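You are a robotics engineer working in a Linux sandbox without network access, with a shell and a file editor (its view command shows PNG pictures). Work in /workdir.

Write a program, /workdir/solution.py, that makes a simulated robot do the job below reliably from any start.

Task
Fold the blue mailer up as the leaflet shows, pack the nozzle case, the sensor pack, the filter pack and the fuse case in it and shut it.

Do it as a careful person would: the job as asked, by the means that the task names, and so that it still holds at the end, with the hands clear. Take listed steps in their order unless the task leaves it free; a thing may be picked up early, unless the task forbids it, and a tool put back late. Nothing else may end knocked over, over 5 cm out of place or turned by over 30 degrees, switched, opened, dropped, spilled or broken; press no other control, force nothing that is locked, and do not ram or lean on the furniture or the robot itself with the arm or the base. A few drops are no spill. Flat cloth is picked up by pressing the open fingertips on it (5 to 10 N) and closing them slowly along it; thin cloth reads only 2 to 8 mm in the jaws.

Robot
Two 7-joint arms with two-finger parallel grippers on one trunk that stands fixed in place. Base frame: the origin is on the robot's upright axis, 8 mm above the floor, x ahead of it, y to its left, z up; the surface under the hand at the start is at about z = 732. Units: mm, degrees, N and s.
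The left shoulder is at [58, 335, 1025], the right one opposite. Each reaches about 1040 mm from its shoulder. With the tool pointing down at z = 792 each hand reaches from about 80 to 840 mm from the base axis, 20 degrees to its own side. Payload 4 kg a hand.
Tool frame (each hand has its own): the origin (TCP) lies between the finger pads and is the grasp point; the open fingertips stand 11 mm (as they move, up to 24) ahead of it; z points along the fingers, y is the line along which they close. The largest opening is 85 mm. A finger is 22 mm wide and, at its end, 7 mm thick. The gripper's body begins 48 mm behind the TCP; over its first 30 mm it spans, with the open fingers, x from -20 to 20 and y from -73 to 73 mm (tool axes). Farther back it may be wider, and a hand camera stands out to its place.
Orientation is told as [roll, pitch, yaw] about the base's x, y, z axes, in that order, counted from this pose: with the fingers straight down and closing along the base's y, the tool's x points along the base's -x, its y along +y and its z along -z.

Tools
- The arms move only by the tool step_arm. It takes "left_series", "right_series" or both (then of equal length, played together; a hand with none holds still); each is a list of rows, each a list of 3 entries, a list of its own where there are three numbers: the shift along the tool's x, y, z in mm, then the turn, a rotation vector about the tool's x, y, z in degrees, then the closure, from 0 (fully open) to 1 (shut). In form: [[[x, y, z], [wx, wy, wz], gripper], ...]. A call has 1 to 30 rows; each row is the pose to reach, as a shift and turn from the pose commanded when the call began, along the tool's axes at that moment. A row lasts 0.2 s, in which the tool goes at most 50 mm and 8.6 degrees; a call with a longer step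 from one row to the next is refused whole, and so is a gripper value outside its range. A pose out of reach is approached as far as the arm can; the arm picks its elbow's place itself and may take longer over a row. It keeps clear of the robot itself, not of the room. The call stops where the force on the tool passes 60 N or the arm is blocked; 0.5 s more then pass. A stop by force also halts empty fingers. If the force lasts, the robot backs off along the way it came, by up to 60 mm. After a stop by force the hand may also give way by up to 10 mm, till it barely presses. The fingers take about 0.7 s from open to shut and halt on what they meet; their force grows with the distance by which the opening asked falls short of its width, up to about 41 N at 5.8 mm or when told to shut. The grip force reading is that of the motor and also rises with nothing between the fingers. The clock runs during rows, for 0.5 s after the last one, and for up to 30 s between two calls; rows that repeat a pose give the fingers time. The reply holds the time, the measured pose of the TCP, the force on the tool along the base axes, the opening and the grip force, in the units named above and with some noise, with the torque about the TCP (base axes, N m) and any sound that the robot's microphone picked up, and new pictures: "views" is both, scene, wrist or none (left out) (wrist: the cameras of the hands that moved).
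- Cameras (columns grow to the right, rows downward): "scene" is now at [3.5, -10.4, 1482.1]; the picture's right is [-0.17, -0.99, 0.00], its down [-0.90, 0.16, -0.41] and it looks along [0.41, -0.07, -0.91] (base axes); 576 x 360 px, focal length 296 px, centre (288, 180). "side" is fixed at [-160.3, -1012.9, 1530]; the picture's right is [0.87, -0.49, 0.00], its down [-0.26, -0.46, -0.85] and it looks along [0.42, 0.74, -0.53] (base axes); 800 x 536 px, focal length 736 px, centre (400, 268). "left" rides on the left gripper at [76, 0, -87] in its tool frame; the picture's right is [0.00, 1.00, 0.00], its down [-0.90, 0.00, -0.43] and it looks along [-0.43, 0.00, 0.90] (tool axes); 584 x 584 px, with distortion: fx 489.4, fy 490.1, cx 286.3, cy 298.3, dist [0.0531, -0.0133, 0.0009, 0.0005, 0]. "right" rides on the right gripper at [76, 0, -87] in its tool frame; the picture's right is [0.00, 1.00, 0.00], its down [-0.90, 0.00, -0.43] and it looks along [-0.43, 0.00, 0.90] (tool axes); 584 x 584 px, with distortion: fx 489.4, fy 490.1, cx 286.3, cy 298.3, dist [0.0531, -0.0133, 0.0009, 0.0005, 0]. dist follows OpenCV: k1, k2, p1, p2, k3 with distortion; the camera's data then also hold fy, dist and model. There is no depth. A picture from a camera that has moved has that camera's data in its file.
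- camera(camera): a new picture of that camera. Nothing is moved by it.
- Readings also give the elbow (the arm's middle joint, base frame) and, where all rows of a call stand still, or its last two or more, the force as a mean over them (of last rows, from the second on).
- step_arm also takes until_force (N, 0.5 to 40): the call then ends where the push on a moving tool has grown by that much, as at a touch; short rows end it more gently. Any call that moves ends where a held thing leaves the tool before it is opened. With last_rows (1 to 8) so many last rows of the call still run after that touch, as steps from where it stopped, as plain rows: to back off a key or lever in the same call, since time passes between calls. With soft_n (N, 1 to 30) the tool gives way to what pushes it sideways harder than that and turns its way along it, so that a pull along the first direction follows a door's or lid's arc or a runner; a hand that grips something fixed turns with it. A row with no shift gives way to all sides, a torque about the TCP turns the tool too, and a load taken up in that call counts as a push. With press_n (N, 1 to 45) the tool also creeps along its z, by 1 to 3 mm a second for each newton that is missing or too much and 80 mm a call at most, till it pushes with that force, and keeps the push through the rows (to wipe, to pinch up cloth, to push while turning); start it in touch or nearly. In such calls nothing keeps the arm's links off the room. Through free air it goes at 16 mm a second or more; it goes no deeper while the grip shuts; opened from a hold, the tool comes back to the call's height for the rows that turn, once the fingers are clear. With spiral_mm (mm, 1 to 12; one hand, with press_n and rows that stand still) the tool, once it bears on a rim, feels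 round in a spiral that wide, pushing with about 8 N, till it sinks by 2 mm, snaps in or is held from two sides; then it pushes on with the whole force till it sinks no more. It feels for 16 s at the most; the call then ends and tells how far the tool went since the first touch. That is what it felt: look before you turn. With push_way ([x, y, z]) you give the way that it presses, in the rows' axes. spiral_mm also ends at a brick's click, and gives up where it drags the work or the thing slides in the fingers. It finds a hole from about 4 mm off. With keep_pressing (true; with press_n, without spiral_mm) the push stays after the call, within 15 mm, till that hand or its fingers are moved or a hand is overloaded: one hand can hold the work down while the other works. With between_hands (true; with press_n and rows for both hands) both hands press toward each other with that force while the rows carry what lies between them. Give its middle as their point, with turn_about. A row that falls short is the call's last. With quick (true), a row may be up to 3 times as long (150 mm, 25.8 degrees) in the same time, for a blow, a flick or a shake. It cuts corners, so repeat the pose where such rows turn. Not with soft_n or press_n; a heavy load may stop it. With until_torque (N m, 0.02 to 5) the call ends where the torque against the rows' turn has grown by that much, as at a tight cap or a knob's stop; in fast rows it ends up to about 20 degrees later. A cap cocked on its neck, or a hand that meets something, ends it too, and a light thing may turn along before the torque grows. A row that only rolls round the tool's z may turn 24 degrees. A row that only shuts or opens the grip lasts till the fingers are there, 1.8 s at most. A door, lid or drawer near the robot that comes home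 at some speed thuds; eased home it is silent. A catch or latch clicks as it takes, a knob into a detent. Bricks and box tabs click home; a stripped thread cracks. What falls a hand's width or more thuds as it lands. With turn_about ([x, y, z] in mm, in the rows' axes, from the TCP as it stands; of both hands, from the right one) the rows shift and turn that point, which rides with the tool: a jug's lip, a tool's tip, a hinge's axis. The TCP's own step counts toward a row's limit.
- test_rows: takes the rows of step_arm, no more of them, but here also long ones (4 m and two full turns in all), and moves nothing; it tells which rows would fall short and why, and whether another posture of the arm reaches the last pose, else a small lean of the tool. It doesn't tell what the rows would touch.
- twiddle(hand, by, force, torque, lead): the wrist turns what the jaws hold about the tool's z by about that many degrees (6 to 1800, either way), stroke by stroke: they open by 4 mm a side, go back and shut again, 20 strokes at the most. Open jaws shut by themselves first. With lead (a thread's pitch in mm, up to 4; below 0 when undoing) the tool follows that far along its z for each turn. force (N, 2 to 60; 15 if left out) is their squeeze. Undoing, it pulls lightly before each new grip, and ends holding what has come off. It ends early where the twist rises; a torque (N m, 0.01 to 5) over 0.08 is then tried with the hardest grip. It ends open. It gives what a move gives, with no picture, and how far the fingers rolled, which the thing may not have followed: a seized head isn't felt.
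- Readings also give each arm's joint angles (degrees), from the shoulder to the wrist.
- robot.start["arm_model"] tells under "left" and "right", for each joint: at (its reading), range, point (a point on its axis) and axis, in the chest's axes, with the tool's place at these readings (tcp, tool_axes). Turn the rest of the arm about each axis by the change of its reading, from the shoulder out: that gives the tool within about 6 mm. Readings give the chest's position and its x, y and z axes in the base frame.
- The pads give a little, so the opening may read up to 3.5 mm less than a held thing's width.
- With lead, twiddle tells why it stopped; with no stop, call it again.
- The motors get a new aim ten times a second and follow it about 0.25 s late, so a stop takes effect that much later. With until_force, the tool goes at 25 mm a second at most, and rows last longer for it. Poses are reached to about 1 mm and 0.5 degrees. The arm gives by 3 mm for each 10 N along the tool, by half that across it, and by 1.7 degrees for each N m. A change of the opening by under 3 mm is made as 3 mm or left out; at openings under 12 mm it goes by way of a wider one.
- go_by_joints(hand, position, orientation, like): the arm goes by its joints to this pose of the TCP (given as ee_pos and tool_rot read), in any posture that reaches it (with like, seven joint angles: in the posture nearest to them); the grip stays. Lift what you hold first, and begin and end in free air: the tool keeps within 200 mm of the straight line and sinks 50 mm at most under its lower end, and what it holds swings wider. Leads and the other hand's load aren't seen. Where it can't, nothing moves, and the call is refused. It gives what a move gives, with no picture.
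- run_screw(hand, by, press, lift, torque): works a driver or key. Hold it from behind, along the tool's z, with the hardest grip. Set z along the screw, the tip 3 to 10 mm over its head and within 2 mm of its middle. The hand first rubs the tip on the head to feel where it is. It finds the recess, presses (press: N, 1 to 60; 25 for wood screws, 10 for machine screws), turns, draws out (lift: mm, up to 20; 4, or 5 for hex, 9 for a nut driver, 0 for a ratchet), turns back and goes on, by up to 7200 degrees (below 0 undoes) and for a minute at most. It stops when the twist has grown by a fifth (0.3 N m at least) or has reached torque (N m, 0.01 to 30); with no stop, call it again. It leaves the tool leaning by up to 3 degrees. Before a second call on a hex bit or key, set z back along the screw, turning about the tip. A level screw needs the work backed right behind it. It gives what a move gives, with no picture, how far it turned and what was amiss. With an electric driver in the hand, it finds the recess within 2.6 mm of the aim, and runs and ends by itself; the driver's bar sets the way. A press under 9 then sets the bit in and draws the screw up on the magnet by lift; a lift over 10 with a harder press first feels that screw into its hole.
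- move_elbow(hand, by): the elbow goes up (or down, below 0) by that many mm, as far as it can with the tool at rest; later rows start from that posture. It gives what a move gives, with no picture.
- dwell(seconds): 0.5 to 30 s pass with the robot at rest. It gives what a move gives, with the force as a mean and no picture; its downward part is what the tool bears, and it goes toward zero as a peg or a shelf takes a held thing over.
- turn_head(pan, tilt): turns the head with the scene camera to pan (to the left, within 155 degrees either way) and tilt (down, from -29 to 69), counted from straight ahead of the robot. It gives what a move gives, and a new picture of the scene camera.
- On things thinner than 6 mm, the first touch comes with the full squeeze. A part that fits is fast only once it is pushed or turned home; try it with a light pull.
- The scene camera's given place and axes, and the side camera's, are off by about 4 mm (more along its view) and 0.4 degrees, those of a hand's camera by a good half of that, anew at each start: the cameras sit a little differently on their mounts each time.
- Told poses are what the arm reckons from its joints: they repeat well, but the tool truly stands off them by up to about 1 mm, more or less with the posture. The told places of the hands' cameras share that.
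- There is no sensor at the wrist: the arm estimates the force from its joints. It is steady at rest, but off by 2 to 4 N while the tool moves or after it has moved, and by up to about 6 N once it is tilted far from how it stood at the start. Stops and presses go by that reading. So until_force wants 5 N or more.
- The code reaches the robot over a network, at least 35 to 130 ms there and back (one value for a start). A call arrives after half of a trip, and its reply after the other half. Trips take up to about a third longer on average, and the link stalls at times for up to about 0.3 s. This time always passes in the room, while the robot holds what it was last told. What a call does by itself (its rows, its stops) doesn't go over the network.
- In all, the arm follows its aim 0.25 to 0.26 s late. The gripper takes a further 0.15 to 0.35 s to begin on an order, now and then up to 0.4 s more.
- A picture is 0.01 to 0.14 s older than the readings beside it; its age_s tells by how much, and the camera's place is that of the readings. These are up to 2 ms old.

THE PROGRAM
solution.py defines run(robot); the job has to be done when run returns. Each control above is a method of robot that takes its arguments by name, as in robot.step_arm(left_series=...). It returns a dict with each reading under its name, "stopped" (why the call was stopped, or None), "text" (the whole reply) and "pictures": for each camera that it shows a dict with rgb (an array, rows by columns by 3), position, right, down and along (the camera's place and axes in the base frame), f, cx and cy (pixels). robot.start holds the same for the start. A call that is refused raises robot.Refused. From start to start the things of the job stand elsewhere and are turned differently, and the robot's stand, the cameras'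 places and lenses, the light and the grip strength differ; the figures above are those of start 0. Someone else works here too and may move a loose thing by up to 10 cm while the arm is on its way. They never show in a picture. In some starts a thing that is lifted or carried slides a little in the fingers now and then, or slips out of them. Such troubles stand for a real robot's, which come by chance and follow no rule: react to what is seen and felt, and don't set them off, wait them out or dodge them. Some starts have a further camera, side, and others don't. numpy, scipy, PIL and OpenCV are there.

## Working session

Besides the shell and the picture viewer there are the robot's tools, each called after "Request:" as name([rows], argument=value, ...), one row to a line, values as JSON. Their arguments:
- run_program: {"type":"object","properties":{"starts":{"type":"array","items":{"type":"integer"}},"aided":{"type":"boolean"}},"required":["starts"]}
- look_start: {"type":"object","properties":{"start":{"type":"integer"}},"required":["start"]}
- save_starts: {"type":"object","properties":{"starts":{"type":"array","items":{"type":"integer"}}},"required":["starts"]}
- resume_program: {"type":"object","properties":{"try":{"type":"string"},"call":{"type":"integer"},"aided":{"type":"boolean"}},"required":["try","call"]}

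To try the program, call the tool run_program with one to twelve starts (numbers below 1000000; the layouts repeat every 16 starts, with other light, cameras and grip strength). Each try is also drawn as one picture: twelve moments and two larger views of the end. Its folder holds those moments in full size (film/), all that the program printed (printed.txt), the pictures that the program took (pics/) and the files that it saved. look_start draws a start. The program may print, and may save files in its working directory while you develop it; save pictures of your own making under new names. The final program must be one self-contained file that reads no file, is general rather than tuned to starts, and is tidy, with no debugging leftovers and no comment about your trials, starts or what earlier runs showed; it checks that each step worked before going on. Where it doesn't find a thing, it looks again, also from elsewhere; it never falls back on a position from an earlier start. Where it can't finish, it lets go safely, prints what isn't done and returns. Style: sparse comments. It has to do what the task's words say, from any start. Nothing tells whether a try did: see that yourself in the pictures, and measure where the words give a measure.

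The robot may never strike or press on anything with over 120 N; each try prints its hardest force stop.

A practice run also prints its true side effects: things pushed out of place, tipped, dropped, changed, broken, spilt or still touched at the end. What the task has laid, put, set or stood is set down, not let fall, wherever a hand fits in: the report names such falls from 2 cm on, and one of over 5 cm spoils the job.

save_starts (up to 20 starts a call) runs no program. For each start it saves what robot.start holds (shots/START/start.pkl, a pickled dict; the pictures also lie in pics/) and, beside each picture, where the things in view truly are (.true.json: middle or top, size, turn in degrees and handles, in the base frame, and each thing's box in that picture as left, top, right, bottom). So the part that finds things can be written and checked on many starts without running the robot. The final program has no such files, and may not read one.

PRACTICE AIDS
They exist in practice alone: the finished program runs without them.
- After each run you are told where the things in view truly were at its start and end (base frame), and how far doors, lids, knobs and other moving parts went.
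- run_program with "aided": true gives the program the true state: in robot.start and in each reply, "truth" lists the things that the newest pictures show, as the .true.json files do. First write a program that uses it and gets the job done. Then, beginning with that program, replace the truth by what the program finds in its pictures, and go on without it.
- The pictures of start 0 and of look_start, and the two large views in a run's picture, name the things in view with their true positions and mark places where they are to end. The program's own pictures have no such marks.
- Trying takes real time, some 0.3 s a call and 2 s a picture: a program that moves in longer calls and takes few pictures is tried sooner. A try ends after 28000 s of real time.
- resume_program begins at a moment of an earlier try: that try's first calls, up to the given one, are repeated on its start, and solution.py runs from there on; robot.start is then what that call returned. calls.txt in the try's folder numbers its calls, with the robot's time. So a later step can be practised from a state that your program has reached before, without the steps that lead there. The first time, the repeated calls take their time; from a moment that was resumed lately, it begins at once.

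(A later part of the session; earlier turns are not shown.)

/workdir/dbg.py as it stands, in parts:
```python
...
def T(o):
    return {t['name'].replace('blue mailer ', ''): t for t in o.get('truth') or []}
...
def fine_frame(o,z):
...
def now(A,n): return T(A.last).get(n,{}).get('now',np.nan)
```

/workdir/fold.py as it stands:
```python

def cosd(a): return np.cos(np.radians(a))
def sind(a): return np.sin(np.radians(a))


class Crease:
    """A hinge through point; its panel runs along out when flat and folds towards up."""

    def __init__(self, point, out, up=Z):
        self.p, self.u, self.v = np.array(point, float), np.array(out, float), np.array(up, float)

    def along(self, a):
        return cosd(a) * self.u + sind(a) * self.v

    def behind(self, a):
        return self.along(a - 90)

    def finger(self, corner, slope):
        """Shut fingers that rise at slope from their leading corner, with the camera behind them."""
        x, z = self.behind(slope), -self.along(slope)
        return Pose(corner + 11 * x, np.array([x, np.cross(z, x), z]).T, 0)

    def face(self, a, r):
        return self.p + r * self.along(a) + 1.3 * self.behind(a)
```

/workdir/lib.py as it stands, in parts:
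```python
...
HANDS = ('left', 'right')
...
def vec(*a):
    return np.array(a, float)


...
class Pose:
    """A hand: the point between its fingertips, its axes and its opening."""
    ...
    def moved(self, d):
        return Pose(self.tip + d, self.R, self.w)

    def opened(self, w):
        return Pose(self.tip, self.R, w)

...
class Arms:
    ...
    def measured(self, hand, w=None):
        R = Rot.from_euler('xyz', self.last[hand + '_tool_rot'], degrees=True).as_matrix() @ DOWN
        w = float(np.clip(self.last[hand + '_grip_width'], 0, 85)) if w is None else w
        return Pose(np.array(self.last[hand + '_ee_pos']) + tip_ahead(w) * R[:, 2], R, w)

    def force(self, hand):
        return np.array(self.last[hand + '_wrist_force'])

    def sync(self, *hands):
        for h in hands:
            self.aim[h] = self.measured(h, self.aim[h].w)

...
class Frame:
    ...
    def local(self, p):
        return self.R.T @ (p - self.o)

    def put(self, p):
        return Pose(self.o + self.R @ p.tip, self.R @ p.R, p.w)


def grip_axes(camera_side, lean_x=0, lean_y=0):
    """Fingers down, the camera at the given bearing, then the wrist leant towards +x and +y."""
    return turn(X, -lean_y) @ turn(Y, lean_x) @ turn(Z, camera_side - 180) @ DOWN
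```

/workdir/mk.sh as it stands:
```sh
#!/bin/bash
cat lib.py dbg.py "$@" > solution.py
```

```bash
cd /workdir
cat > e7.py <<'E'

class Job:
    def __init__(s,robot):
        s.robot=robot; s.A=Arms(robot); s.z=T(robot.start)['blue mailer']['foot_top_z'][0]; s.see()
    def see(s):
        s.F=fine_frame(s.A.last,s.z)
    def go(s,**kw):
        for h in HANDS:
            if h in kw: kw[h]=[s.F.put(p) for p in kw[h]] if isinstance(kw[h],list) else s.F.put(kw[h])
        return s.A.go(**kw)
    def at(s,h):
        p=s.A.aim[h]; return Pose(s.F.local(p.tip),s.F.R.T@p.R,p.w)
    def rep(s,tag,*hands): rep(s.A,s.F,tag,hands)
    def wait(s,t): s.A.last=s.robot.dwell(seconds=t)
    def hold(s,hand,p,n=35):
        s.go(**{hand:p.moved(Z*8)})
        s.go(**{hand:[p.moved(Z*8)]*8},press_n=n,keep_pressing=True,push_way=(s.A.aim[hand].R.T@-Z).tolist())
        s.A.sync(hand)
    def touch(s,hand,p):
        s.go(**{hand:p.moved(Z*6)})
        s.go(speed=10,**{hand:p.moved(Z*-6)},until_force=5)
        return s.F.local(s.A.measured(hand,p.w).tip)[2]
    def pry(s,hand,C,L,pre,top):
        out=C.finger(C.p+(L+6)*C.u-Z*C.p[2],90)
        s.go(**{hand:out.moved(Z*60)})
        z0=s.touch(hand,out)-0.3
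        arc=lambda a:C.finger(C.face(a,L-pre)+Z*z0,90)
        s.go(speed=30,**{hand:[arc(0)]*2}); s.rep('preload',hand)
        s.go(speed=100,**{hand:[arc(a) for a in np.linspace(0,top,9)[1:]]+[arc(top)]*10}); s.rep('pried',hand)
        s.go(speed=80,**{hand:[arc(a) for a in np.linspace(top,top*.4,4)]+[out.moved(Z*L*sind(top*.4)+C.u*5),out.moved(Z*3+C.u*5)]}); s.rep('rest',hand)
        return z0
    def front(s,hand,other):
        C=Crease([35,-56.5,1.3],-Y); hp=Pose([35,25,0],grip_axes(90,0,25),85)
        s.go(**{other:hp.moved(Z*80),hand:C.finger(vec(35,-119,80),90)})
        s.hold(other,hp)
        z0=s.pry(hand,C,57,8,55); C.p[2]+=z0
        def P(a):
            slope=np.interp(a,[15,45,70,120],[90,65,62,72])
            if a>=62: return C.finger(C.face(a,45),slope)
            return C.finger(C.face(a,57-np.interp(a,[15,45],[3,0]))-12*C.along(slope),slope)
        s.go(speed=80,**{hand:[P(a) for a in range(15,61,5)]}); s.rep('60',hand)
        s.go(speed=80,**{hand:[P(a) for a in range(65,151,5)]}); s.wait(6); s.rep('over',hand)
        s.go(speed=150,**{hand:[P(a) for a in range(140,64,-15)]+[P(65).moved(vec(0,-30,70))]}); s.rep('off',hand)
    def back(s,hand,other):
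        C=Crease([0,56.5,1.3],Y); hp=Pose([0,-22,0],grip_axes(-90,0,-8),85)
        s.go(**{hand:s.at(hand).moved(Z*90)})
        s.go(**{other:hp.moved(Z*90),hand:C.finger(vec(0,280,90),90)})
        s.hold(other,hp); s.see()
        z0=s.pry(hand,C,217,4,30); C.p[2]+=z0
        def P(a):
            slope=np.interp(a,[6,20,45],[80,50,45])
            return C.finger(C.face(a,np.interp(a,[6,40,75],[215,213,208]))-np.interp(a,[6,20],[14,20])*C.along(slope),slope)
        s.go(speed=150,**{hand:[P(a) for a in range(6,43,4)]}); s.rep('42',hand)
        s.go(speed=150,**{hand:[P(a) for a in range(46,79,4)]}); s.rep('78',hand)
        for r in (130,80,45):
            s.go(speed=100,**{hand:C.finger(C.face(78,r),45)}); s.rep('r%d'%r,hand)
        Q=lambda a:C.finger(C.face(a,45),45)
        s.go(speed=80,**{hand:[Q(a) for a in range(80,121,5)]}); s.rep('120',hand)
        s.go(speed=80,**{hand:[Q(a) for a in range(125,151,5)]}); s.wait(6); s.rep('over',hand,other)
        s.go(speed=150,**{hand:[Q(a) for a in range(140,64,-15)]+[Q(65).moved(vec(0,70,50))]}); s.rep('off',hand)
E
cat > r.py <<'E'
def run(robot):
    J=Job(robot); J.front('left','right'); J.back('right','left')
E
./mk.sh fold.py e7.py r.py
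```

```text
(no output)
```

Request:
run_program(starts=[10], aided=true)

```text
start 10: the program ran to its end; ended at 84 s after 33 calls; force stops 0; side effects: spares mailer is still touched; picture: runs/024_start10/film.png
truly, at the start (base frame, mm): blue mailer middle [538.0, 18.0, 741.0], turned -175.0 degrees; nozzle case middle [432.0, 307.0, 748.0], turned 39.0 degrees; blue mailer inside top [538.0, 14.0, 743.0], turned -175.0 degrees; sensor pack middle [598.0, 303.0, 748.0], turned -131.0 degrees; filter pack middle [379.0, -230.0, 748.0], turned 130.0 degrees; fuse case middle [552.0, -352.0, 748.0], turned 171.0 degrees; blue mailer front wall middle [531.0, 102.0, 741.0], turned to 0.0 degrees (shut 90.0, open 0.0); blue mailer right front ear middle [412.0, 92.0, 741.0], turned to -0.0 degrees (shut 90.0, open 0.0); blue mailer tuck flap middle [557.0, -229.0, 741.0], turned to -0.0 degrees (shut 90.0, open 0.0); blue mailer right lid wing middle [444.0, -159.0, 741.0], turned to 0.0 degrees (shut 90.0, open 0.0); blue mailer lid middle [551.0, -150.0, 741.0], turned to -0.0 degrees (shut 90.0, open 0.0); blue mailer left front ear middle [651.0, 111.0, 741.0], turned to -0.0 degrees (shut 90.0, open 0.0); blue mailer back wall middle [545.0, -67.0, 741.0], turned to -0.0 degrees (shut 90.0, open 0.0); blue mailer right outer wall middle [411.0, 8.0, 741.0], turned to -0.0 degrees (shut 90.0, open 0.0); blue mailer right back ear middle [425.0, -75.0, 741.0], turned to 0.0 degrees (shut 90.0, open 0.0); blue mailer left lid wing middle [659.0, -142.0, 741.0], turned to 0.0 degrees (shut 90.0, open 0.0)
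truly, at the end (base frame, mm): blue mailer middle [540.0, 15.0, 741.0], turned -177.0 degrees; nozzle case middle [432.0, 307.0, 748.0], turned 39.0 degrees; blue mailer inside top [541.0, 11.0, 743.0], turned -177.0 degrees; sensor pack middle [598.0, 303.0, 748.0], turned -131.0 degrees; filter pack middle [379.0, -230.0, 748.0], turned 130.0 degrees; fuse case middle [552.0, -352.0, 748.0], turned 171.0 degrees; blue mailer front wall middle [537.0, 74.0, 769.0], turned to 84.2 degrees (shut 90.0, open 0.0); blue mailer tuck flap middle [550.0, -141.0, 901.0], turned to 1.1 degrees (shut 90.0, open 0.0); blue mailer lid middle [547.0, -91.0, 839.0], turned to -23.6 degrees (shut 90.0, open 0.0); blue mailer back wall middle [544.0, -49.0, 769.0], turned to 74.4 degrees (shut 90.0, open 0.0); blue mailer right lid wing middle [439.0, -98.0, 840.0], turned to 0.0 degrees (shut 90.0, open 0.0); blue mailer right front ear middle [417.0, 71.0, 768.0], turned to -8.1 degrees (shut 90.0, open 0.0); blue mailer left front ear middle [656.0, 85.0, 768.0], turned to -8.1 degrees (shut 90.0, open 0.0); blue mailer left lid wing middle [654.0, -85.0, 840.0], turned to 0.0 degrees (shut 90.0, open 0.0); blue mailer right outer wall middle [414.0, 8.0, 741.0], turned to 0.0 degrees (shut 90.0, open 0.0); blue mailer left outer wall middle [667.0, 23.0, 741.0], turned to 0.0 degrees (shut 90.0, open 0.0)
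truly, parts that move: blue mailer front wall turns from 90 (shut) to 0 (open) degrees: 0 at the start, 0 to 144.2 on the way, 84.2 at the end; blue mailer right front ear turns from 90 (shut) to 0 (open) degrees: -0 at the start, -21.7 to -0 on the way, -8.1 at the end; blue mailer tuck flap turns from 90 (shut) to 0 (open) degrees: -0 at the start, -0 to 5 on the way, 1.1 at the end; blue mailer right lid wing turns from 90 (shut) to 0 (open) degrees: 0 at the start, 0 to 0 on the way, 0 at the end; blue mailer lid turns from 90 (shut) to 0 (open) degrees: -0 at the start, -47.1 to 19.7 on the way, -23.6 at the end; blue mailer left front ear turns from 90 (shut) to 0 (open) degrees: -0 at the start, -21.7 to -0 on the way, -8.1 at the end; blue mailer back wall turns from 90 (shut) to 0 (open) degrees: -0 at the start, -0 to 136.2 on the way, 74.4 at the end; blue mailer right outer wall turns from 90 (shut) to 0 (open) degrees: -0 at the start, -0 to -0 on the way, 0 at the end
preload t=18 |l [35.0, -125.0, -0.7] w0.0 F[1.7, -13.4, 4.3]   M[538.0, 18.0, 741.0] y-175 t0
pried t=22 |l [35.7, -96.5, 39.7] w0.0 F[1.3, 0.1, 0.1]   M[538.0, 18.0, 741.0] y-175 t0
rest t=24 |l [35.3, -135.4, 3.1] w0.0 F[0.2, -0.2, 1.0]   M[538.0, 18.0, 741.0] y-175 t0
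60 t=27 |l [32.4, -101.0, 39.1] w0.0 F[3.4, -16.6, 14.6]  fW=49 M[540.0, 16.0, 741.0] y-177 t0
over t=38 |l [35.8, -31.6, 23.2] w0.0 F[3.0, -7.8, 7.9]  fW=144 LfE=-22 RfE=-22 M[540.0, 15.0, 741.0] y-177 t0
off t=41 |l [34.9, -116.4, 104.7] w0.0 F[0.4, 0.7, 1.0]  fW=84 RfE=-8 M[540.0, 16.0, 741.0] y-177 t0
preload t=54 |r [0.1, 285.2, -0.5] w0.0 F[1.0, 6.5, 2.4]  fW=84 LfE=-8 RfE=-8 M[540.0, 15.0, 741.0] y-177 t0
pried t=58 |r [0.1, 255.7, 104.8] w0.0 F[0.3, 4.7, -0.1]  bW=14 fW=84 LfE=-8 lid=19 RfE=-8 tk=5 M[540.0, 15.0, 741.0] y-177 t0
rest t=61 |r [0.6, 295.2, 2.3] w0.0 F[-1.0, 0.8, -0.3]  fW=84 LfE=-8 lid=5 RfE=-8 tk=1 M[540.0, 15.0, 741.0] y-177 t0
42 t=64 |r [0.5, 209.6, 119.9] w0.0 F[-0.5, 1.3, -2.0]  bW=27 fW=84 LfE=-8 lid=20 RfE=-8 tk=4 M[540.0, 15.0, 741.0] y-177 t0
78 t=67 |r [-0.1, 94.8, 182.4] w0.0 F[-1.2, 1.6, -2.5]  bW=68 fW=84 LfE=-8 lid=18 RfE=-8 tk=4 M[540.0, 15.0, 741.0] y-177 t0
r130 t=68 |r [0.5, 92.4, 119.4] w0.0 F[-0.5, 0.3, 0.3]  bW=70 fW=84 LfE=-8 lid=15 RfE=-8 tk=1 M[540.0, 15.0, 741.0] y-177 t0
r80 t=69 |r [-0.5, 83.3, 69.9] w0.0 F[-2.9, 2.4, 0.2]  bW=74 fW=84 LfE=-8 lid=12 RfE=-8 tk=1 M[540.0, 15.0, 741.0] y-177 t0
r45 t=70 |r [0.5, 77.7, 33.7] w0.0 F[0.3, 4.6, -1.3]  bW=74 fW=84 LfE=-8 lid=7 RfE=-8 M[540.0, 15.0, 741.0] y-177 t0
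120 t=73 |r [0.6, 48.2, 32.8] w0.0 F[1.3, 8.9, 2.7]  bW=114 fW=84 LfE=-8 lid=-10 RfE=-8 M[540.0, 15.0, 741.0] y-177 t0
over t=81 |r [0.1, 34.4, 23.9] w0.0 F[5.4, 15.1, 17.1] |l [-0.1, -24.2, 2.4] w85.0 F[6.5, -5.6, 33.4]  bW=136 fW=84 LbE=-3 LfE=-8 lid=-47 RbE=-3 RfE=-8 M[540.0, 15.0, 741.0] y-177 t0
off t=84 |r [0.0, 154.7, 82.7] w0.0 F[-2.2, -1.1, -0.3]  bW=74 fW=84 LfE=-8 lid=-24 RfE=-8 tk=1 M[540.0, 15.0, 741.0] y-177 t0
```

```bash
cd /workdir && cat > r.py <<'E'
def run(robot):
    s=Job(robot); s.z=740; s.F=Frame([538,18,740],-175.2); hand='left'
    C=Crease([35,-56.5,1.3],-Y); L=57; pre=8; z0=-1.0
    s.A.aim['left']=s.F.put(C.finger(C.face(0,L-pre)+Z*z0,90))
    for a in list(range(1,12))+list(range(12,31,3)):
        s.go(speed=100,left=[C.finger(C.face(a,L-pre)+Z*z0,90)]*2)
        m=s.F.local(s.A.measured('left',0).tip); w=now(s.A,'front wall')
        print(a,'wall %.1f'%w,m.round(1),'overlap %.1f'%(1.3+57*sind(w)-1.3*cosd(w)-m[2]),(s.F.R.T@s.A.force('left')).round(1))
        if a>5 and w<1.5: break
E
./mk.sh fold.py e7.py r.py; head -9 runs/024_start10/calls.txt
```

```text
1 6.8 s step_arm
2 9.4 s step_arm
3 10.5 s step_arm
4 12.7 s step_arm
5 13.5 s step_arm
6 14.5 s step_arm
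7 16.3 s step_arm
8 17.7 s step_arm
9 21.9 s step_arm
```

Request:
resume_program(try="024_start10", call=7, aided=true)

```text
start 10: the program ran to its end; ended at 23 s after 6 calls; force stops 0; side effects: spares mailer is still touched; picture: runs/025_start10/film.png
truly, at the start (base frame, mm): blue mailer middle [538.0, 18.0, 741.0], turned -175.0 degrees; nozzle case middle [432.0, 307.0, 748.0], turned 39.0 degrees; blue mailer inside top [538.0, 14.0, 743.0], turned -175.0 degrees; sensor pack middle [598.0, 303.0, 748.0], turned -131.0 degrees; filter pack middle [379.0, -230.0, 748.0], turned 130.0 degrees; fuse case middle [552.0, -352.0, 748.0], turned 171.0 degrees; blue mailer front wall middle [531.0, 102.0, 741.0], turned to 0.0 degrees (shut 90.0, open 0.0); blue mailer right front ear middle [412.0, 92.0, 741.0], turned to -0.0 degrees (shut 90.0, open 0.0); blue mailer tuck flap middle [557.0, -229.0, 741.0], turned to -0.0 degrees (shut 90.0, open 0.0); blue mailer right lid wing middle [444.0, -159.0, 741.0], turned to 0.0 degrees (shut 90.0, open 0.0); blue mailer lid middle [551.0, -150.0, 741.0], turned to -0.0 degrees (shut 90.0, open 0.0); blue mailer left front ear middle [651.0, 111.0, 741.0], turned to -0.0 degrees (shut 90.0, open 0.0); blue mailer back wall middle [545.0, -67.0, 741.0], turned to -0.0 degrees (shut 90.0, open 0.0); blue mailer right outer wall middle [411.0, 8.0, 741.0], turned to -0.0 degrees (shut 90.0, open 0.0); blue mailer right back ear middle [425.0, -75.0, 741.0], turned to 0.0 degrees (shut 90.0, open 0.0); blue mailer left lid wing middle [659.0, -142.0, 741.0], turned to 0.0 degrees (shut 90.0, open 0.0)
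truly, at the end (base frame, mm): blue mailer middle [538.0, 18.0, 741.0], turned -175.0 degrees; nozzle case middle [432.0, 307.0, 748.0], turned 39.0 degrees; blue mailer inside top [539.0, 14.0, 743.0], turned -175.0 degrees; sensor pack middle [598.0, 303.0, 748.0], turned -131.0 degrees; filter pack middle [379.0, -230.0, 748.0], turned 130.0 degrees; fuse case middle [552.0, -352.0, 748.0], turned 171.0 degrees; blue mailer front wall middle [532.0, 103.0, 741.0], turned to -0.0 degrees (shut 90.0, open 0.0); blue mailer back wall middle [545.0, -67.0, 741.0], turned to 0.0 degrees (shut 90.0, open 0.0); blue mailer right outer wall middle [412.0, 8.0, 741.0], turned to 0.0 degrees (shut 90.0, open 0.0); blue mailer right front ear middle [412.0, 92.0, 741.0], turned to 0.0 degrees (shut 90.0, open 0.0); blue mailer right back ear middle [425.0, -75.0, 741.0], turned to 0.0 degrees (shut 90.0, open 0.0); blue mailer right wall top middle [380.0, 6.0, 741.0], turned to -0.0 degrees (shut 90.0, open 0.0); blue mailer lid middle [552.0, -150.0, 741.0], turned to -0.0 degrees (shut 90.0, open 0.0); blue mailer right lid wing middle [444.0, -159.0, 741.0], turned to 0.0 degrees (shut 90.0, open 0.0); blue mailer right inner wall middle [349.0, 3.0, 741.0], turned to -0.0 degrees (shut 90.0, open 0.0); blue mailer left back ear middle [664.0, -56.0, 741.0], turned to 0.0 degrees (shut 90.0, open 0.0)
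truly, parts that move: blue mailer front wall turns from 90 (shut) to 0 (open) degrees: 0 at the start, 0 to 0 on the way, -0 at the end; blue mailer right front ear turns from 90 (shut) to 0 (open) degrees: -0 at the start, -0 to -0 on the way, 0 at the end; blue mailer tuck flap turns from 90 (shut) to 0 (open) degrees: -0 at the start, -0 to -0 on the way, -0 at the end; blue mailer right lid wing turns from 90 (shut) to 0 (open) degrees: 0 at the start, 0 to 0 on the way, 0 at the end; blue mailer lid turns from 90 (shut) to 0 (open) degrees: -0 at the start, -0 to -0 on the way, -0 at the end; blue mailer left front ear turns from 90 (shut) to 0 (open) degrees: -0 at the start, -0 to -0 on the way, -0 at the end; blue mailer back wall turns from 90 (shut) to 0 (open) degrees: -0 at the start, -0 to -0 on the way, 0 at the end; blue mailer right outer wall turns from 90 (shut) to 0 (open) degrees: -0 at the start, -0 to -0 on the way, 0 at the end
1 wall -0.0 [  35.5 -130.6   -0.3] overlap 0.3 [ 1.5 -0.4  0.5]
2 wall -0.0 [  35.5 -130.2    0.8] overlap -0.8 [ 1.5 -0.4  0. ]
3 wall -0.0 [  35.2 -130.2    1.6] overlap -1.6 [ 1.4 -0.  -0.2]
4 wall -0.0 [  35.4 -130.8    3. ] overlap -3.0 [1.2 0.3 0.2]
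5 wall -0.0 [  35.3 -130.5    3.8] overlap -3.8 [1.4 0.7 0. ]
6 wall -0.0 [  35.3 -130.4    4. ] overlap -4.0 [1.2 0.7 0.1]
```

Request:
resume_program(try="024_start10", call=8, aided=true)

```text
start 10: the program ran to its end; ended at 33 s after 15 calls; force stops 0; side effects: spares mailer is still touched; picture: runs/026_start10/film.png
truly, at the start (base frame, mm): blue mailer middle [538.0, 18.0, 741.0], turned -175.0 degrees; nozzle case middle [432.0, 307.0, 748.0], turned 39.0 degrees; blue mailer inside top [538.0, 14.0, 743.0], turned -175.0 degrees; sensor pack middle [598.0, 303.0, 748.0], turned -131.0 degrees; filter pack middle [379.0, -230.0, 748.0], turned 130.0 degrees; fuse case middle [552.0, -352.0, 748.0], turned 171.0 degrees; blue mailer front wall middle [531.0, 102.0, 741.0], turned to 0.0 degrees (shut 90.0, open 0.0); blue mailer right front ear middle [412.0, 92.0, 741.0], turned to -0.0 degrees (shut 90.0, open 0.0); blue mailer tuck flap middle [557.0, -229.0, 741.0], turned to -0.0 degrees (shut 90.0, open 0.0); blue mailer right lid wing middle [444.0, -159.0, 741.0], turned to 0.0 degrees (shut 90.0, open 0.0); blue mailer lid middle [551.0, -150.0, 741.0], turned to -0.0 degrees (shut 90.0, open 0.0); blue mailer left front ear middle [651.0, 111.0, 741.0], turned to -0.0 degrees (shut 90.0, open 0.0); blue mailer back wall middle [545.0, -67.0, 741.0], turned to -0.0 degrees (shut 90.0, open 0.0); blue mailer right outer wall middle [411.0, 8.0, 741.0], turned to -0.0 degrees (shut 90.0, open 0.0); blue mailer right back ear middle [425.0, -75.0, 741.0], turned to 0.0 degrees (shut 90.0, open 0.0); blue mailer left lid wing middle [659.0, -142.0, 741.0], turned to 0.0 degrees (shut 90.0, open 0.0)
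truly, at the end (base frame, mm): blue mailer middle [538.0, 18.0, 741.0], turned -175.0 degrees; nozzle case middle [432.0, 307.0, 748.0], turned 39.0 degrees; blue mailer inside top [539.0, 14.0, 743.0], turned -175.0 degrees; sensor pack middle [598.0, 303.0, 748.0], turned -131.0 degrees; filter pack middle [379.0, -230.0, 748.0], turned 130.0 degrees; fuse case middle [552.0, -352.0, 748.0], turned 171.0 degrees; blue mailer front wall middle [532.0, 102.0, 741.0], turned to -0.0 degrees (shut 90.0, open 0.0); blue mailer back wall middle [545.0, -67.0, 741.0], turned to 0.0 degrees (shut 90.0, open 0.0); blue mailer right front ear middle [412.0, 92.0, 741.0], turned to 0.0 degrees (shut 90.0, open 0.0); blue mailer right outer wall middle [412.0, 8.0, 741.0], turned to 0.0 degrees (shut 90.0, open 0.0); blue mailer right back ear middle [426.0, -75.0, 741.0], turned to 0.0 degrees (shut 90.0, open 0.0); blue mailer right wall top middle [380.0, 5.0, 741.0], turned to -0.0 degrees (shut 90.0, open 0.0); blue mailer lid middle [552.0, -150.0, 741.0], turned to -0.0 degrees (shut 90.0, open 0.0); blue mailer right lid wing middle [444.0, -160.0, 741.0], turned to 0.0 degrees (shut 90.0, open 0.0); blue mailer right inner wall middle [349.0, 3.0, 741.0], turned to -0.0 degrees (shut 90.0, open 0.0); blue mailer left front ear middle [651.0, 111.0, 741.0], turned to 0.0 degrees (shut 90.0, open 0.0)
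truly, parts that move: blue mailer front wall turns from 90 (shut) to 0 (open) degrees: 0 at the start, 0 to 12.3 on the way, -0 at the end; blue mailer right front ear turns from 90 (shut) to 0 (open) degrees: -0 at the start, -0 to -0 on the way, 0 at the end; blue mailer tuck flap turns from 90 (shut) to 0 (open) degrees: -0 at the start, -0 to -0 on the way, -0 at the end; blue mailer right lid wing turns from 90 (shut) to 0 (open) degrees: 0 at the start, 0 to 0 on the way, 0 at the end; blue mailer lid turns from 90 (shut) to 0 (open) degrees: -0 at the start, -0 to -0 on the way, -0 at the end; blue mailer left front ear turns from 90 (shut) to 0 (open) degrees: -0 at the start, -0 to -0 on the way, 0 at the end; blue mailer back wall turns from 90 (shut) to 0 (open) degrees: -0 at the start, -0 to -0 on the way, 0 at the end; blue mailer right outer wall turns from 90 (shut) to 0 (open) degrees: -0 at the start, -0 to -0 on the way, 0 at the end
1 wall -0.0 [  34.6 -125.1   -0.8] overlap 0.8 [  1.2 -13.2   1.8]
2 wall 0.0 [  34.6 -125.1   -0.8] overlap 0.8 [  0.6 -12.8   0.3]
3 wall 0.5 [  34.6 -125.1   -0.4] overlap 0.9 [  0.5 -12.5  -1.1]
4 wall 0.9 [  34.9 -124.9    0.3] overlap 0.6 [  0.4 -12.5  -1.1]
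5 wall 1.8 [  34.7 -125.2    1.1] overlap 0.7 [  0.2 -12.2  -1.2]
6 wall 2.3 [  34.7 -125.1    1.5] overlap 0.8 [  0.1 -12.   -1.2]
7 wall 3.8 [  34.5 -124.9    3.3] overlap 0.5 [  0.6 -11.7  -2.2]
8 wall 4.1 [  34.5 -124.9    3.5] overlap 0.6 [  0.6 -11.7  -2.4]
9 wall 5.4 [  34.6 -124.6    4.7] overlap 0.7 [  0.3 -11.4  -2.4]
10 wall 5.6 [  34.6 -124.5    4.8] overlap 0.8 [  0.2 -11.6  -2.4]
11 wall 6.9 [  34.7 -124.5    6.3] overlap 0.6 [  0.1 -11.3  -2.7]
12 wall 8.1 [  34.9 -124.4    7.5] overlap 0.6 [ -1.1 -11.2  -2.7]
15 wall 10.1 [  34.7 -123.8    9.5] overlap 0.5 [ -0.9 -11.3  -2.7]
18 wall 12.3 [  34.8 -123.6   11.5] overlap 0.7 [ -1.4 -11.1  -3.2]
21 wall -0.0 [  35.7 -113.1   16.5] overlap -16.5 [1.3 1.1 0.7]
```

```bash
cd /workdir
python3 - <<'E'
s=open('/workdir/e7.py').read()
s=s.replace("s.pry(hand,C,57,8,55)","s.pry(hand,C,57,13,60)").replace("def hold(s,hand,p,n=35)","def hold(s,hand,p,n=40)")
s=s.replace("range(125,151,5)]}); s.wait(6); s.rep('over',hand,other)","range(125,161,5)]}); s.wait(6); s.rep('over',hand,other)")
s=s.replace("s.go(speed=150,**{hand:[Q(a) for a in range(140,64,-15)]","s.go(speed=150,**{hand:[Q(a) for a in range(140,64,-15)]")
s+='''
    def carry(s,hand,other,G):
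        p=Pose([0,-58,28],grip_axes(180 if hand=='left' else 0),30)
        s.go(**{other:[s.at(other).moved(Z*100)],hand:s.at(hand).moved(Z*110)}); s.see()
        s.go(**{hand:p.moved(Z*70),other:Pose([0,260,260],s.at(other).R,0)})
        s.go(speed=100,**{hand:[p,p.opened(0)]}); s.rep('grip',hand)
        s.F=G; s.go(speed=100,**{hand:p.opened(0).moved(Z*.5)}); s.rep('carried',hand)
        s.go(speed=100,**{hand:[p,p.moved(Z*90)]}); s.see(); s.rep('off',hand)
    def hold_base(s,side):
        other='left' if side>0 else 'right'
        hp=Pose([-25*side,-5,0],grip_axes(90+90*side,-25*side,0),0)
        s.go(**{other:hp.moved(Z*90)}); s.hold(other,hp); s.see()
    def ear(s,side,end,top=135):
        hand='right' if side>0 else 'left'; wall='back wall' if end>0 else 'front wall'; name=('right ' if side>0 else 'left ')+wall.split()[0]+' ear'
        tilt=now(s.A,wall); tilt=85 if np.isnan(tilt) else tilt
        C=Crease([95*side,end*(56.5+22*cosd(tilt)),16],X*side,-Y*end)
        def P(a):
            R=grip_axes(90-90*side,side*np.interp(a,[20,110],[35 if end>0 else 0,0]),-np.interp(a,[40,110],[0,15 if end>0 else 0]))
            return Pose(C.p+40*C.along(a)+13.8*C.behind(a),R,0)
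        first=P(-25); far=first.moved(X*side*45)
        s.go(**{hand:[far.moved(Z*100),far,first]})
        s.go(speed=100,**{hand:[P(a) for a in range(-15,top+1,10)]}); s.wait(5); s.rep(name,hand)
        s.go(speed=150,**{hand:[P(a) for a in range(top-15,69,-15)]+[P(60).moved(X*side*20),P(60).moved(X*side*50+Z*100)]}); s.rep('off')
'''
open('/workdir/e7.py','w').write(s)
E
cat > r.py <<'E'
def run(robot):
    J=Job(robot); J.front('left','right'); J.back('right','left')
    J.carry('left','right',Frame([480,15,J.z],-90))
    J.go(right=Pose([200,0,200],grip_axes(0),0))
    J.hold_base(1); J.ear(1,1); J.ear(1,-1)
E
./mk.sh fold.py e7.py r.py
```

```text
(no output)
```

Request:
run_program(starts=[10], aided=true)

```text
start 10: the program ran to its end; ended at 136 s after 50 calls; force stops 0; side effects: spares mailer is still touched; picture: runs/027_start10/film.png
truly, at the start (base frame, mm): blue mailer middle [538.0, 18.0, 741.0], turned -175.0 degrees; nozzle case middle [432.0, 307.0, 748.0], turned 39.0 degrees; blue mailer inside top [538.0, 14.0, 743.0], turned -175.0 degrees; sensor pack middle [598.0, 303.0, 748.0], turned -131.0 degrees; filter pack middle [379.0, -230.0, 748.0], turned 130.0 degrees; fuse case middle [552.0, -352.0, 748.0], turned 171.0 degrees; blue mailer front wall middle [531.0, 102.0, 741.0], turned to 0.0 degrees (shut 90.0, open 0.0); blue mailer right front ear middle [412.0, 92.0, 741.0], turned to -0.0 degrees (shut 90.0, open 0.0); blue mailer tuck flap middle [557.0, -229.0, 741.0], turned to -0.0 degrees (shut 90.0, open 0.0); blue mailer right lid wing middle [444.0, -159.0, 741.0], turned to 0.0 degrees (shut 90.0, open 0.0); blue mailer lid middle [551.0, -150.0, 741.0], turned to -0.0 degrees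 (shut 90.0, open 0.0); blue mailer left front ear middle [651.0, 111.0, 741.0], turned to -0.0 degrees (shut 90.0, open 0.0); blue mailer back wall middle [545.0, -67.0, 741.0], turned to -0.0 degrees (shut 90.0, open 0.0); blue mailer right outer wall middle [411.0, 8.0, 741.0], turned to -0.0 degrees (shut 90.0, open 0.0); blue mailer right back ear middle [425.0, -75.0, 741.0], turned to 0.0 degrees (shut 90.0, open 0.0); blue mailer left lid wing middle [659.0, -142.0, 741.0], turned to 0.0 degrees (shut 90.0, open 0.0)
truly, at the end (base frame, mm): blue mailer middle [477.0, 15.0, 741.0], turned -90.0 degrees; nozzle case middle [432.0, 307.0, 748.0], turned 39.0 degrees; blue mailer inside top [481.0, 15.0, 743.0], turned -90.0 degrees; sensor pack middle [598.0, 303.0, 748.0], turned -131.0 degrees; filter pack middle [379.0, -230.0, 748.0], turned 130.0 degrees; fuse case middle [552.0, -352.0, 748.0], turned 171.0 degrees; blue mailer front wall middle [416.0, 15.0, 769.0], turned to 80.3 degrees (shut 90.0, open 0.0); blue mailer back wall middle [541.0, 15.0, 769.0], turned to 76.5 degrees (shut 90.0, open 0.0); blue mailer left outer wall middle [478.0, 142.0, 742.0], turned to 0.6 degrees (shut 90.0, open 0.0); blue mailer left front ear middle [414.0, 135.0, 768.0], turned to -7.4 degrees (shut 90.0, open 0.0); blue mailer left back ear middle [542.0, 135.0, 767.0], turned to -3.5 degrees (shut 90.0, open 0.0); blue mailer left wall top middle [478.0, 174.0, 742.0], turned to -0.0 degrees (shut 90.0, open 0.0); blue mailer right front ear middle [440.0, -84.0, 772.0], turned to 79.1 degrees (shut 90.0, open 0.0); blue mailer lid middle [583.0, 15.0, 839.0], turned to -27.0 degrees (shut 90.0, open 0.0); blue mailer right back ear middle [516.0, -85.0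, 774.0], turned to 79.4 degrees (shut 90.0, open 0.0); blue mailer right inner wall middle [477.0, -175.0, 741.0], turned to -0.0 degrees (shut 90.0, open 0.0)
truly, parts that move: blue mailer front wall turns from 90 (shut) to 0 (open) degrees: 0 at the start, 0 to 143.7 on the way, 80.3 at the end; blue mailer right front ear turns from 90 (shut) to 0 (open) degrees: -0 at the start, -20.5 to 136.1 on the way, 79.1 at the end; blue mailer tuck flap turns from 90 (shut) to 0 (open) degrees: -0 at the start, -0 to 5.2 on the way, 1.1 at the end; blue mailer right lid wing turns from 90 (shut) to 0 (open) degrees: 0 at the start, 0 to 0 on the way, -0 at the end; blue mailer lid turns from 90 (shut) to 0 (open) degrees: -0 at the start, -55.7 to 18.2 on the way, -27 at the end; blue mailer left front ear turns from 90 (shut) to 0 (open) degrees: -0 at the start, -20.5 to -0 on the way, -7.4 at the end; blue mailer back wall turns from 90 (shut) to 0 (open) degrees: -0 at the start, -0 to 142.2 on the way, 76.5 at the end; blue mailer right outer wall turns from 90 (shut) to 0 (open) degrees: -0 at the start, -0 to -0 on the way, 0 at the end
1]  fW=50 M[540.0, 15.0, 741.0] y-177 t0
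over t=38 |l [35.4, -32.1, 23.4] w0.0 F[2.0, -7.3, 7.9]  fW=144 LfE=-20 RfE=-20 M[540.0, 15.0, 741.0] y-177 t0
off t=41 |l [35.2, -116.2, 104.8] w0.0 F[0.7, 1.0, 0.5]  fW=84 RfE=-7 M[540.0, 16.0, 741.0] y-177 t0
preload t=54 |r [-0.4, 285.0, -0.4] w0.0 F[-0.4, 5.6, 1.0]  fW=84 LfE=-7 RfE=-7 M[540.0, 15.0, 741.0] y-177 t0
pried t=58 |r [-0.4, 254.9, 106.4] w0.0 F[0.4, 4.2, -0.3]  bW=15 fW=84 LfE=-7 lid=18 RfE=-7 tk=5 M[540.0, 15.0, 741.0] y-177 t0
rest t=61 |r [0.3, 295.3, 2.8] w0.0 F[-0.8, 0.4, -0.4]  fW=84 LfE=-7 lid=3 RfE=-7 M[540.0, 15.0, 741.0] y-177 t0
42 t=65 |r [-0.3, 209.3, 120.3] w0.0 F[-1.1, 0.4, -1.1]  bW=28 fW=84 LfE=-7 lid=18 RfE=-7 tk=4 M[540.0, 15.0, 741.0] y-177 t0
78 t=67 |r [-0.6, 95.0, 181.9] w0.0 F[-0.1, 0.1, -1.1]  bW=69 fW=84 LfE=-7 lid=17 RfE=-7 tk=4 M[540.0, 15.0, 741.0] y-177 t0
r130 t=69 |r [-0.7, 92.7, 120.0] w0.0 F[-2.3, 0.7, -0.4]  bW=71 fW=84 LfE=-7 lid=13 RfE=-7 tk=1 M[540.0, 15.0, 741.0] y-177 t0
r80 t=70 |r [-1.4, 83.0, 71.0] w0.0 F[-2.1, 2.2, 1.2]  bW=75 fW=84 LfE=-7 lid=11 RfE=-7 tk=1 M[540.0, 15.0, 741.0] y-177 t0
r45 t=72 |r [-0.6, 77.3, 37.1] w0.0 F[-2.8, 4.1, -4.0]  bW=75 fW=84 LfE=-7 lid=6 RfE=-7 M[540.0, 15.0, 741.0] y-177 t0
120 t=74 |r [-0.5, 47.5, 34.4] w0.0 F[1.5, 7.5, 3.2]  bW=114 fW=84 LfE=-7 lid=-9 RfE=-7 M[540.0, 15.0, 741.0] y-177 t0
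over t=83 |r [-1.1, 31.2, 23.5] w0.0 F[8.2, 18.6, 25.9] |l [0.2, -24.9, 2.5] w85.0 F[7.2, -6.5, 39.0]  bW=142 fW=84 LbE=-16 LfE=-7 lid=-56 RbE=-16 RfE=-7 M[541.0, 15.0, 741.0] y-177 t0
off t=86 |r [-0.8, 153.1, 83.2] w0.0 F[-1.8, -1.2, -1.2]  bW=78 fW=84 LfE=-7 lid=-28 RfE=-7 tk=1 M[541.0, 15.0, 741.0] y-177 t0
grip t=94 |l [0.8, -57.9, 5.0] w2.7 F[0.3, 0.4, 0.3]  bW=74 fW=90 LbE=-4 LfE=-7 RbE=-4 RfE=-7 tk=1 M[540.0, 19.0, 742.0] y-177 t0
carried t=97 |l [0.2, -58.8, 5.8] w2.7 F[1.2, -0.1, -0.1]  bW=73 fW=89 LbE=-4 LfE=-7 RbE=-4 RfE=-7 M[478.0, 14.0, 742.0] y-90 t0
off t=99 |l [0.2, -57.0, 95.8] w30.0 F[-0.0, -0.7, 0.3]  bW=73 fW=84 LbE=-4 LfE=-7 lid=-27 RbE=-4 RfE=-7 M[477.0, 15.0, 741.0] y-90 t0
right back ear t=118 |r [76.7, 25.0, 16.3] w0.0 F[1.2, 0.4, -0.2]  bW=77 fW=84 LbE=-4 LfE=-7 RbE=137 RfE=-7 M[477.0, 15.0, 741.0] y-90 t0
off t=121  bW=76 fW=84 LbE=-4 LfE=-7 lid=-27 RbE=79 M[477.0, 15.0, 741.0] y-90 t0
right front ear t=132 |r [76.5, -20.5, 16.6] w0.0 F[1.2, 0.5, 0.1]  bW=76 fW=81 LbE=-4 LfE=-7 RbE=79 RfE=136 M[477.0, 15.0, 741.0] y-90 t0
off t=136  bW=76 fW=80 LbE=-4 LfE=-7 lid=-27 RbE=79 RfE=79 M[477.0, 15.0, 741.0] y-90 t0
```

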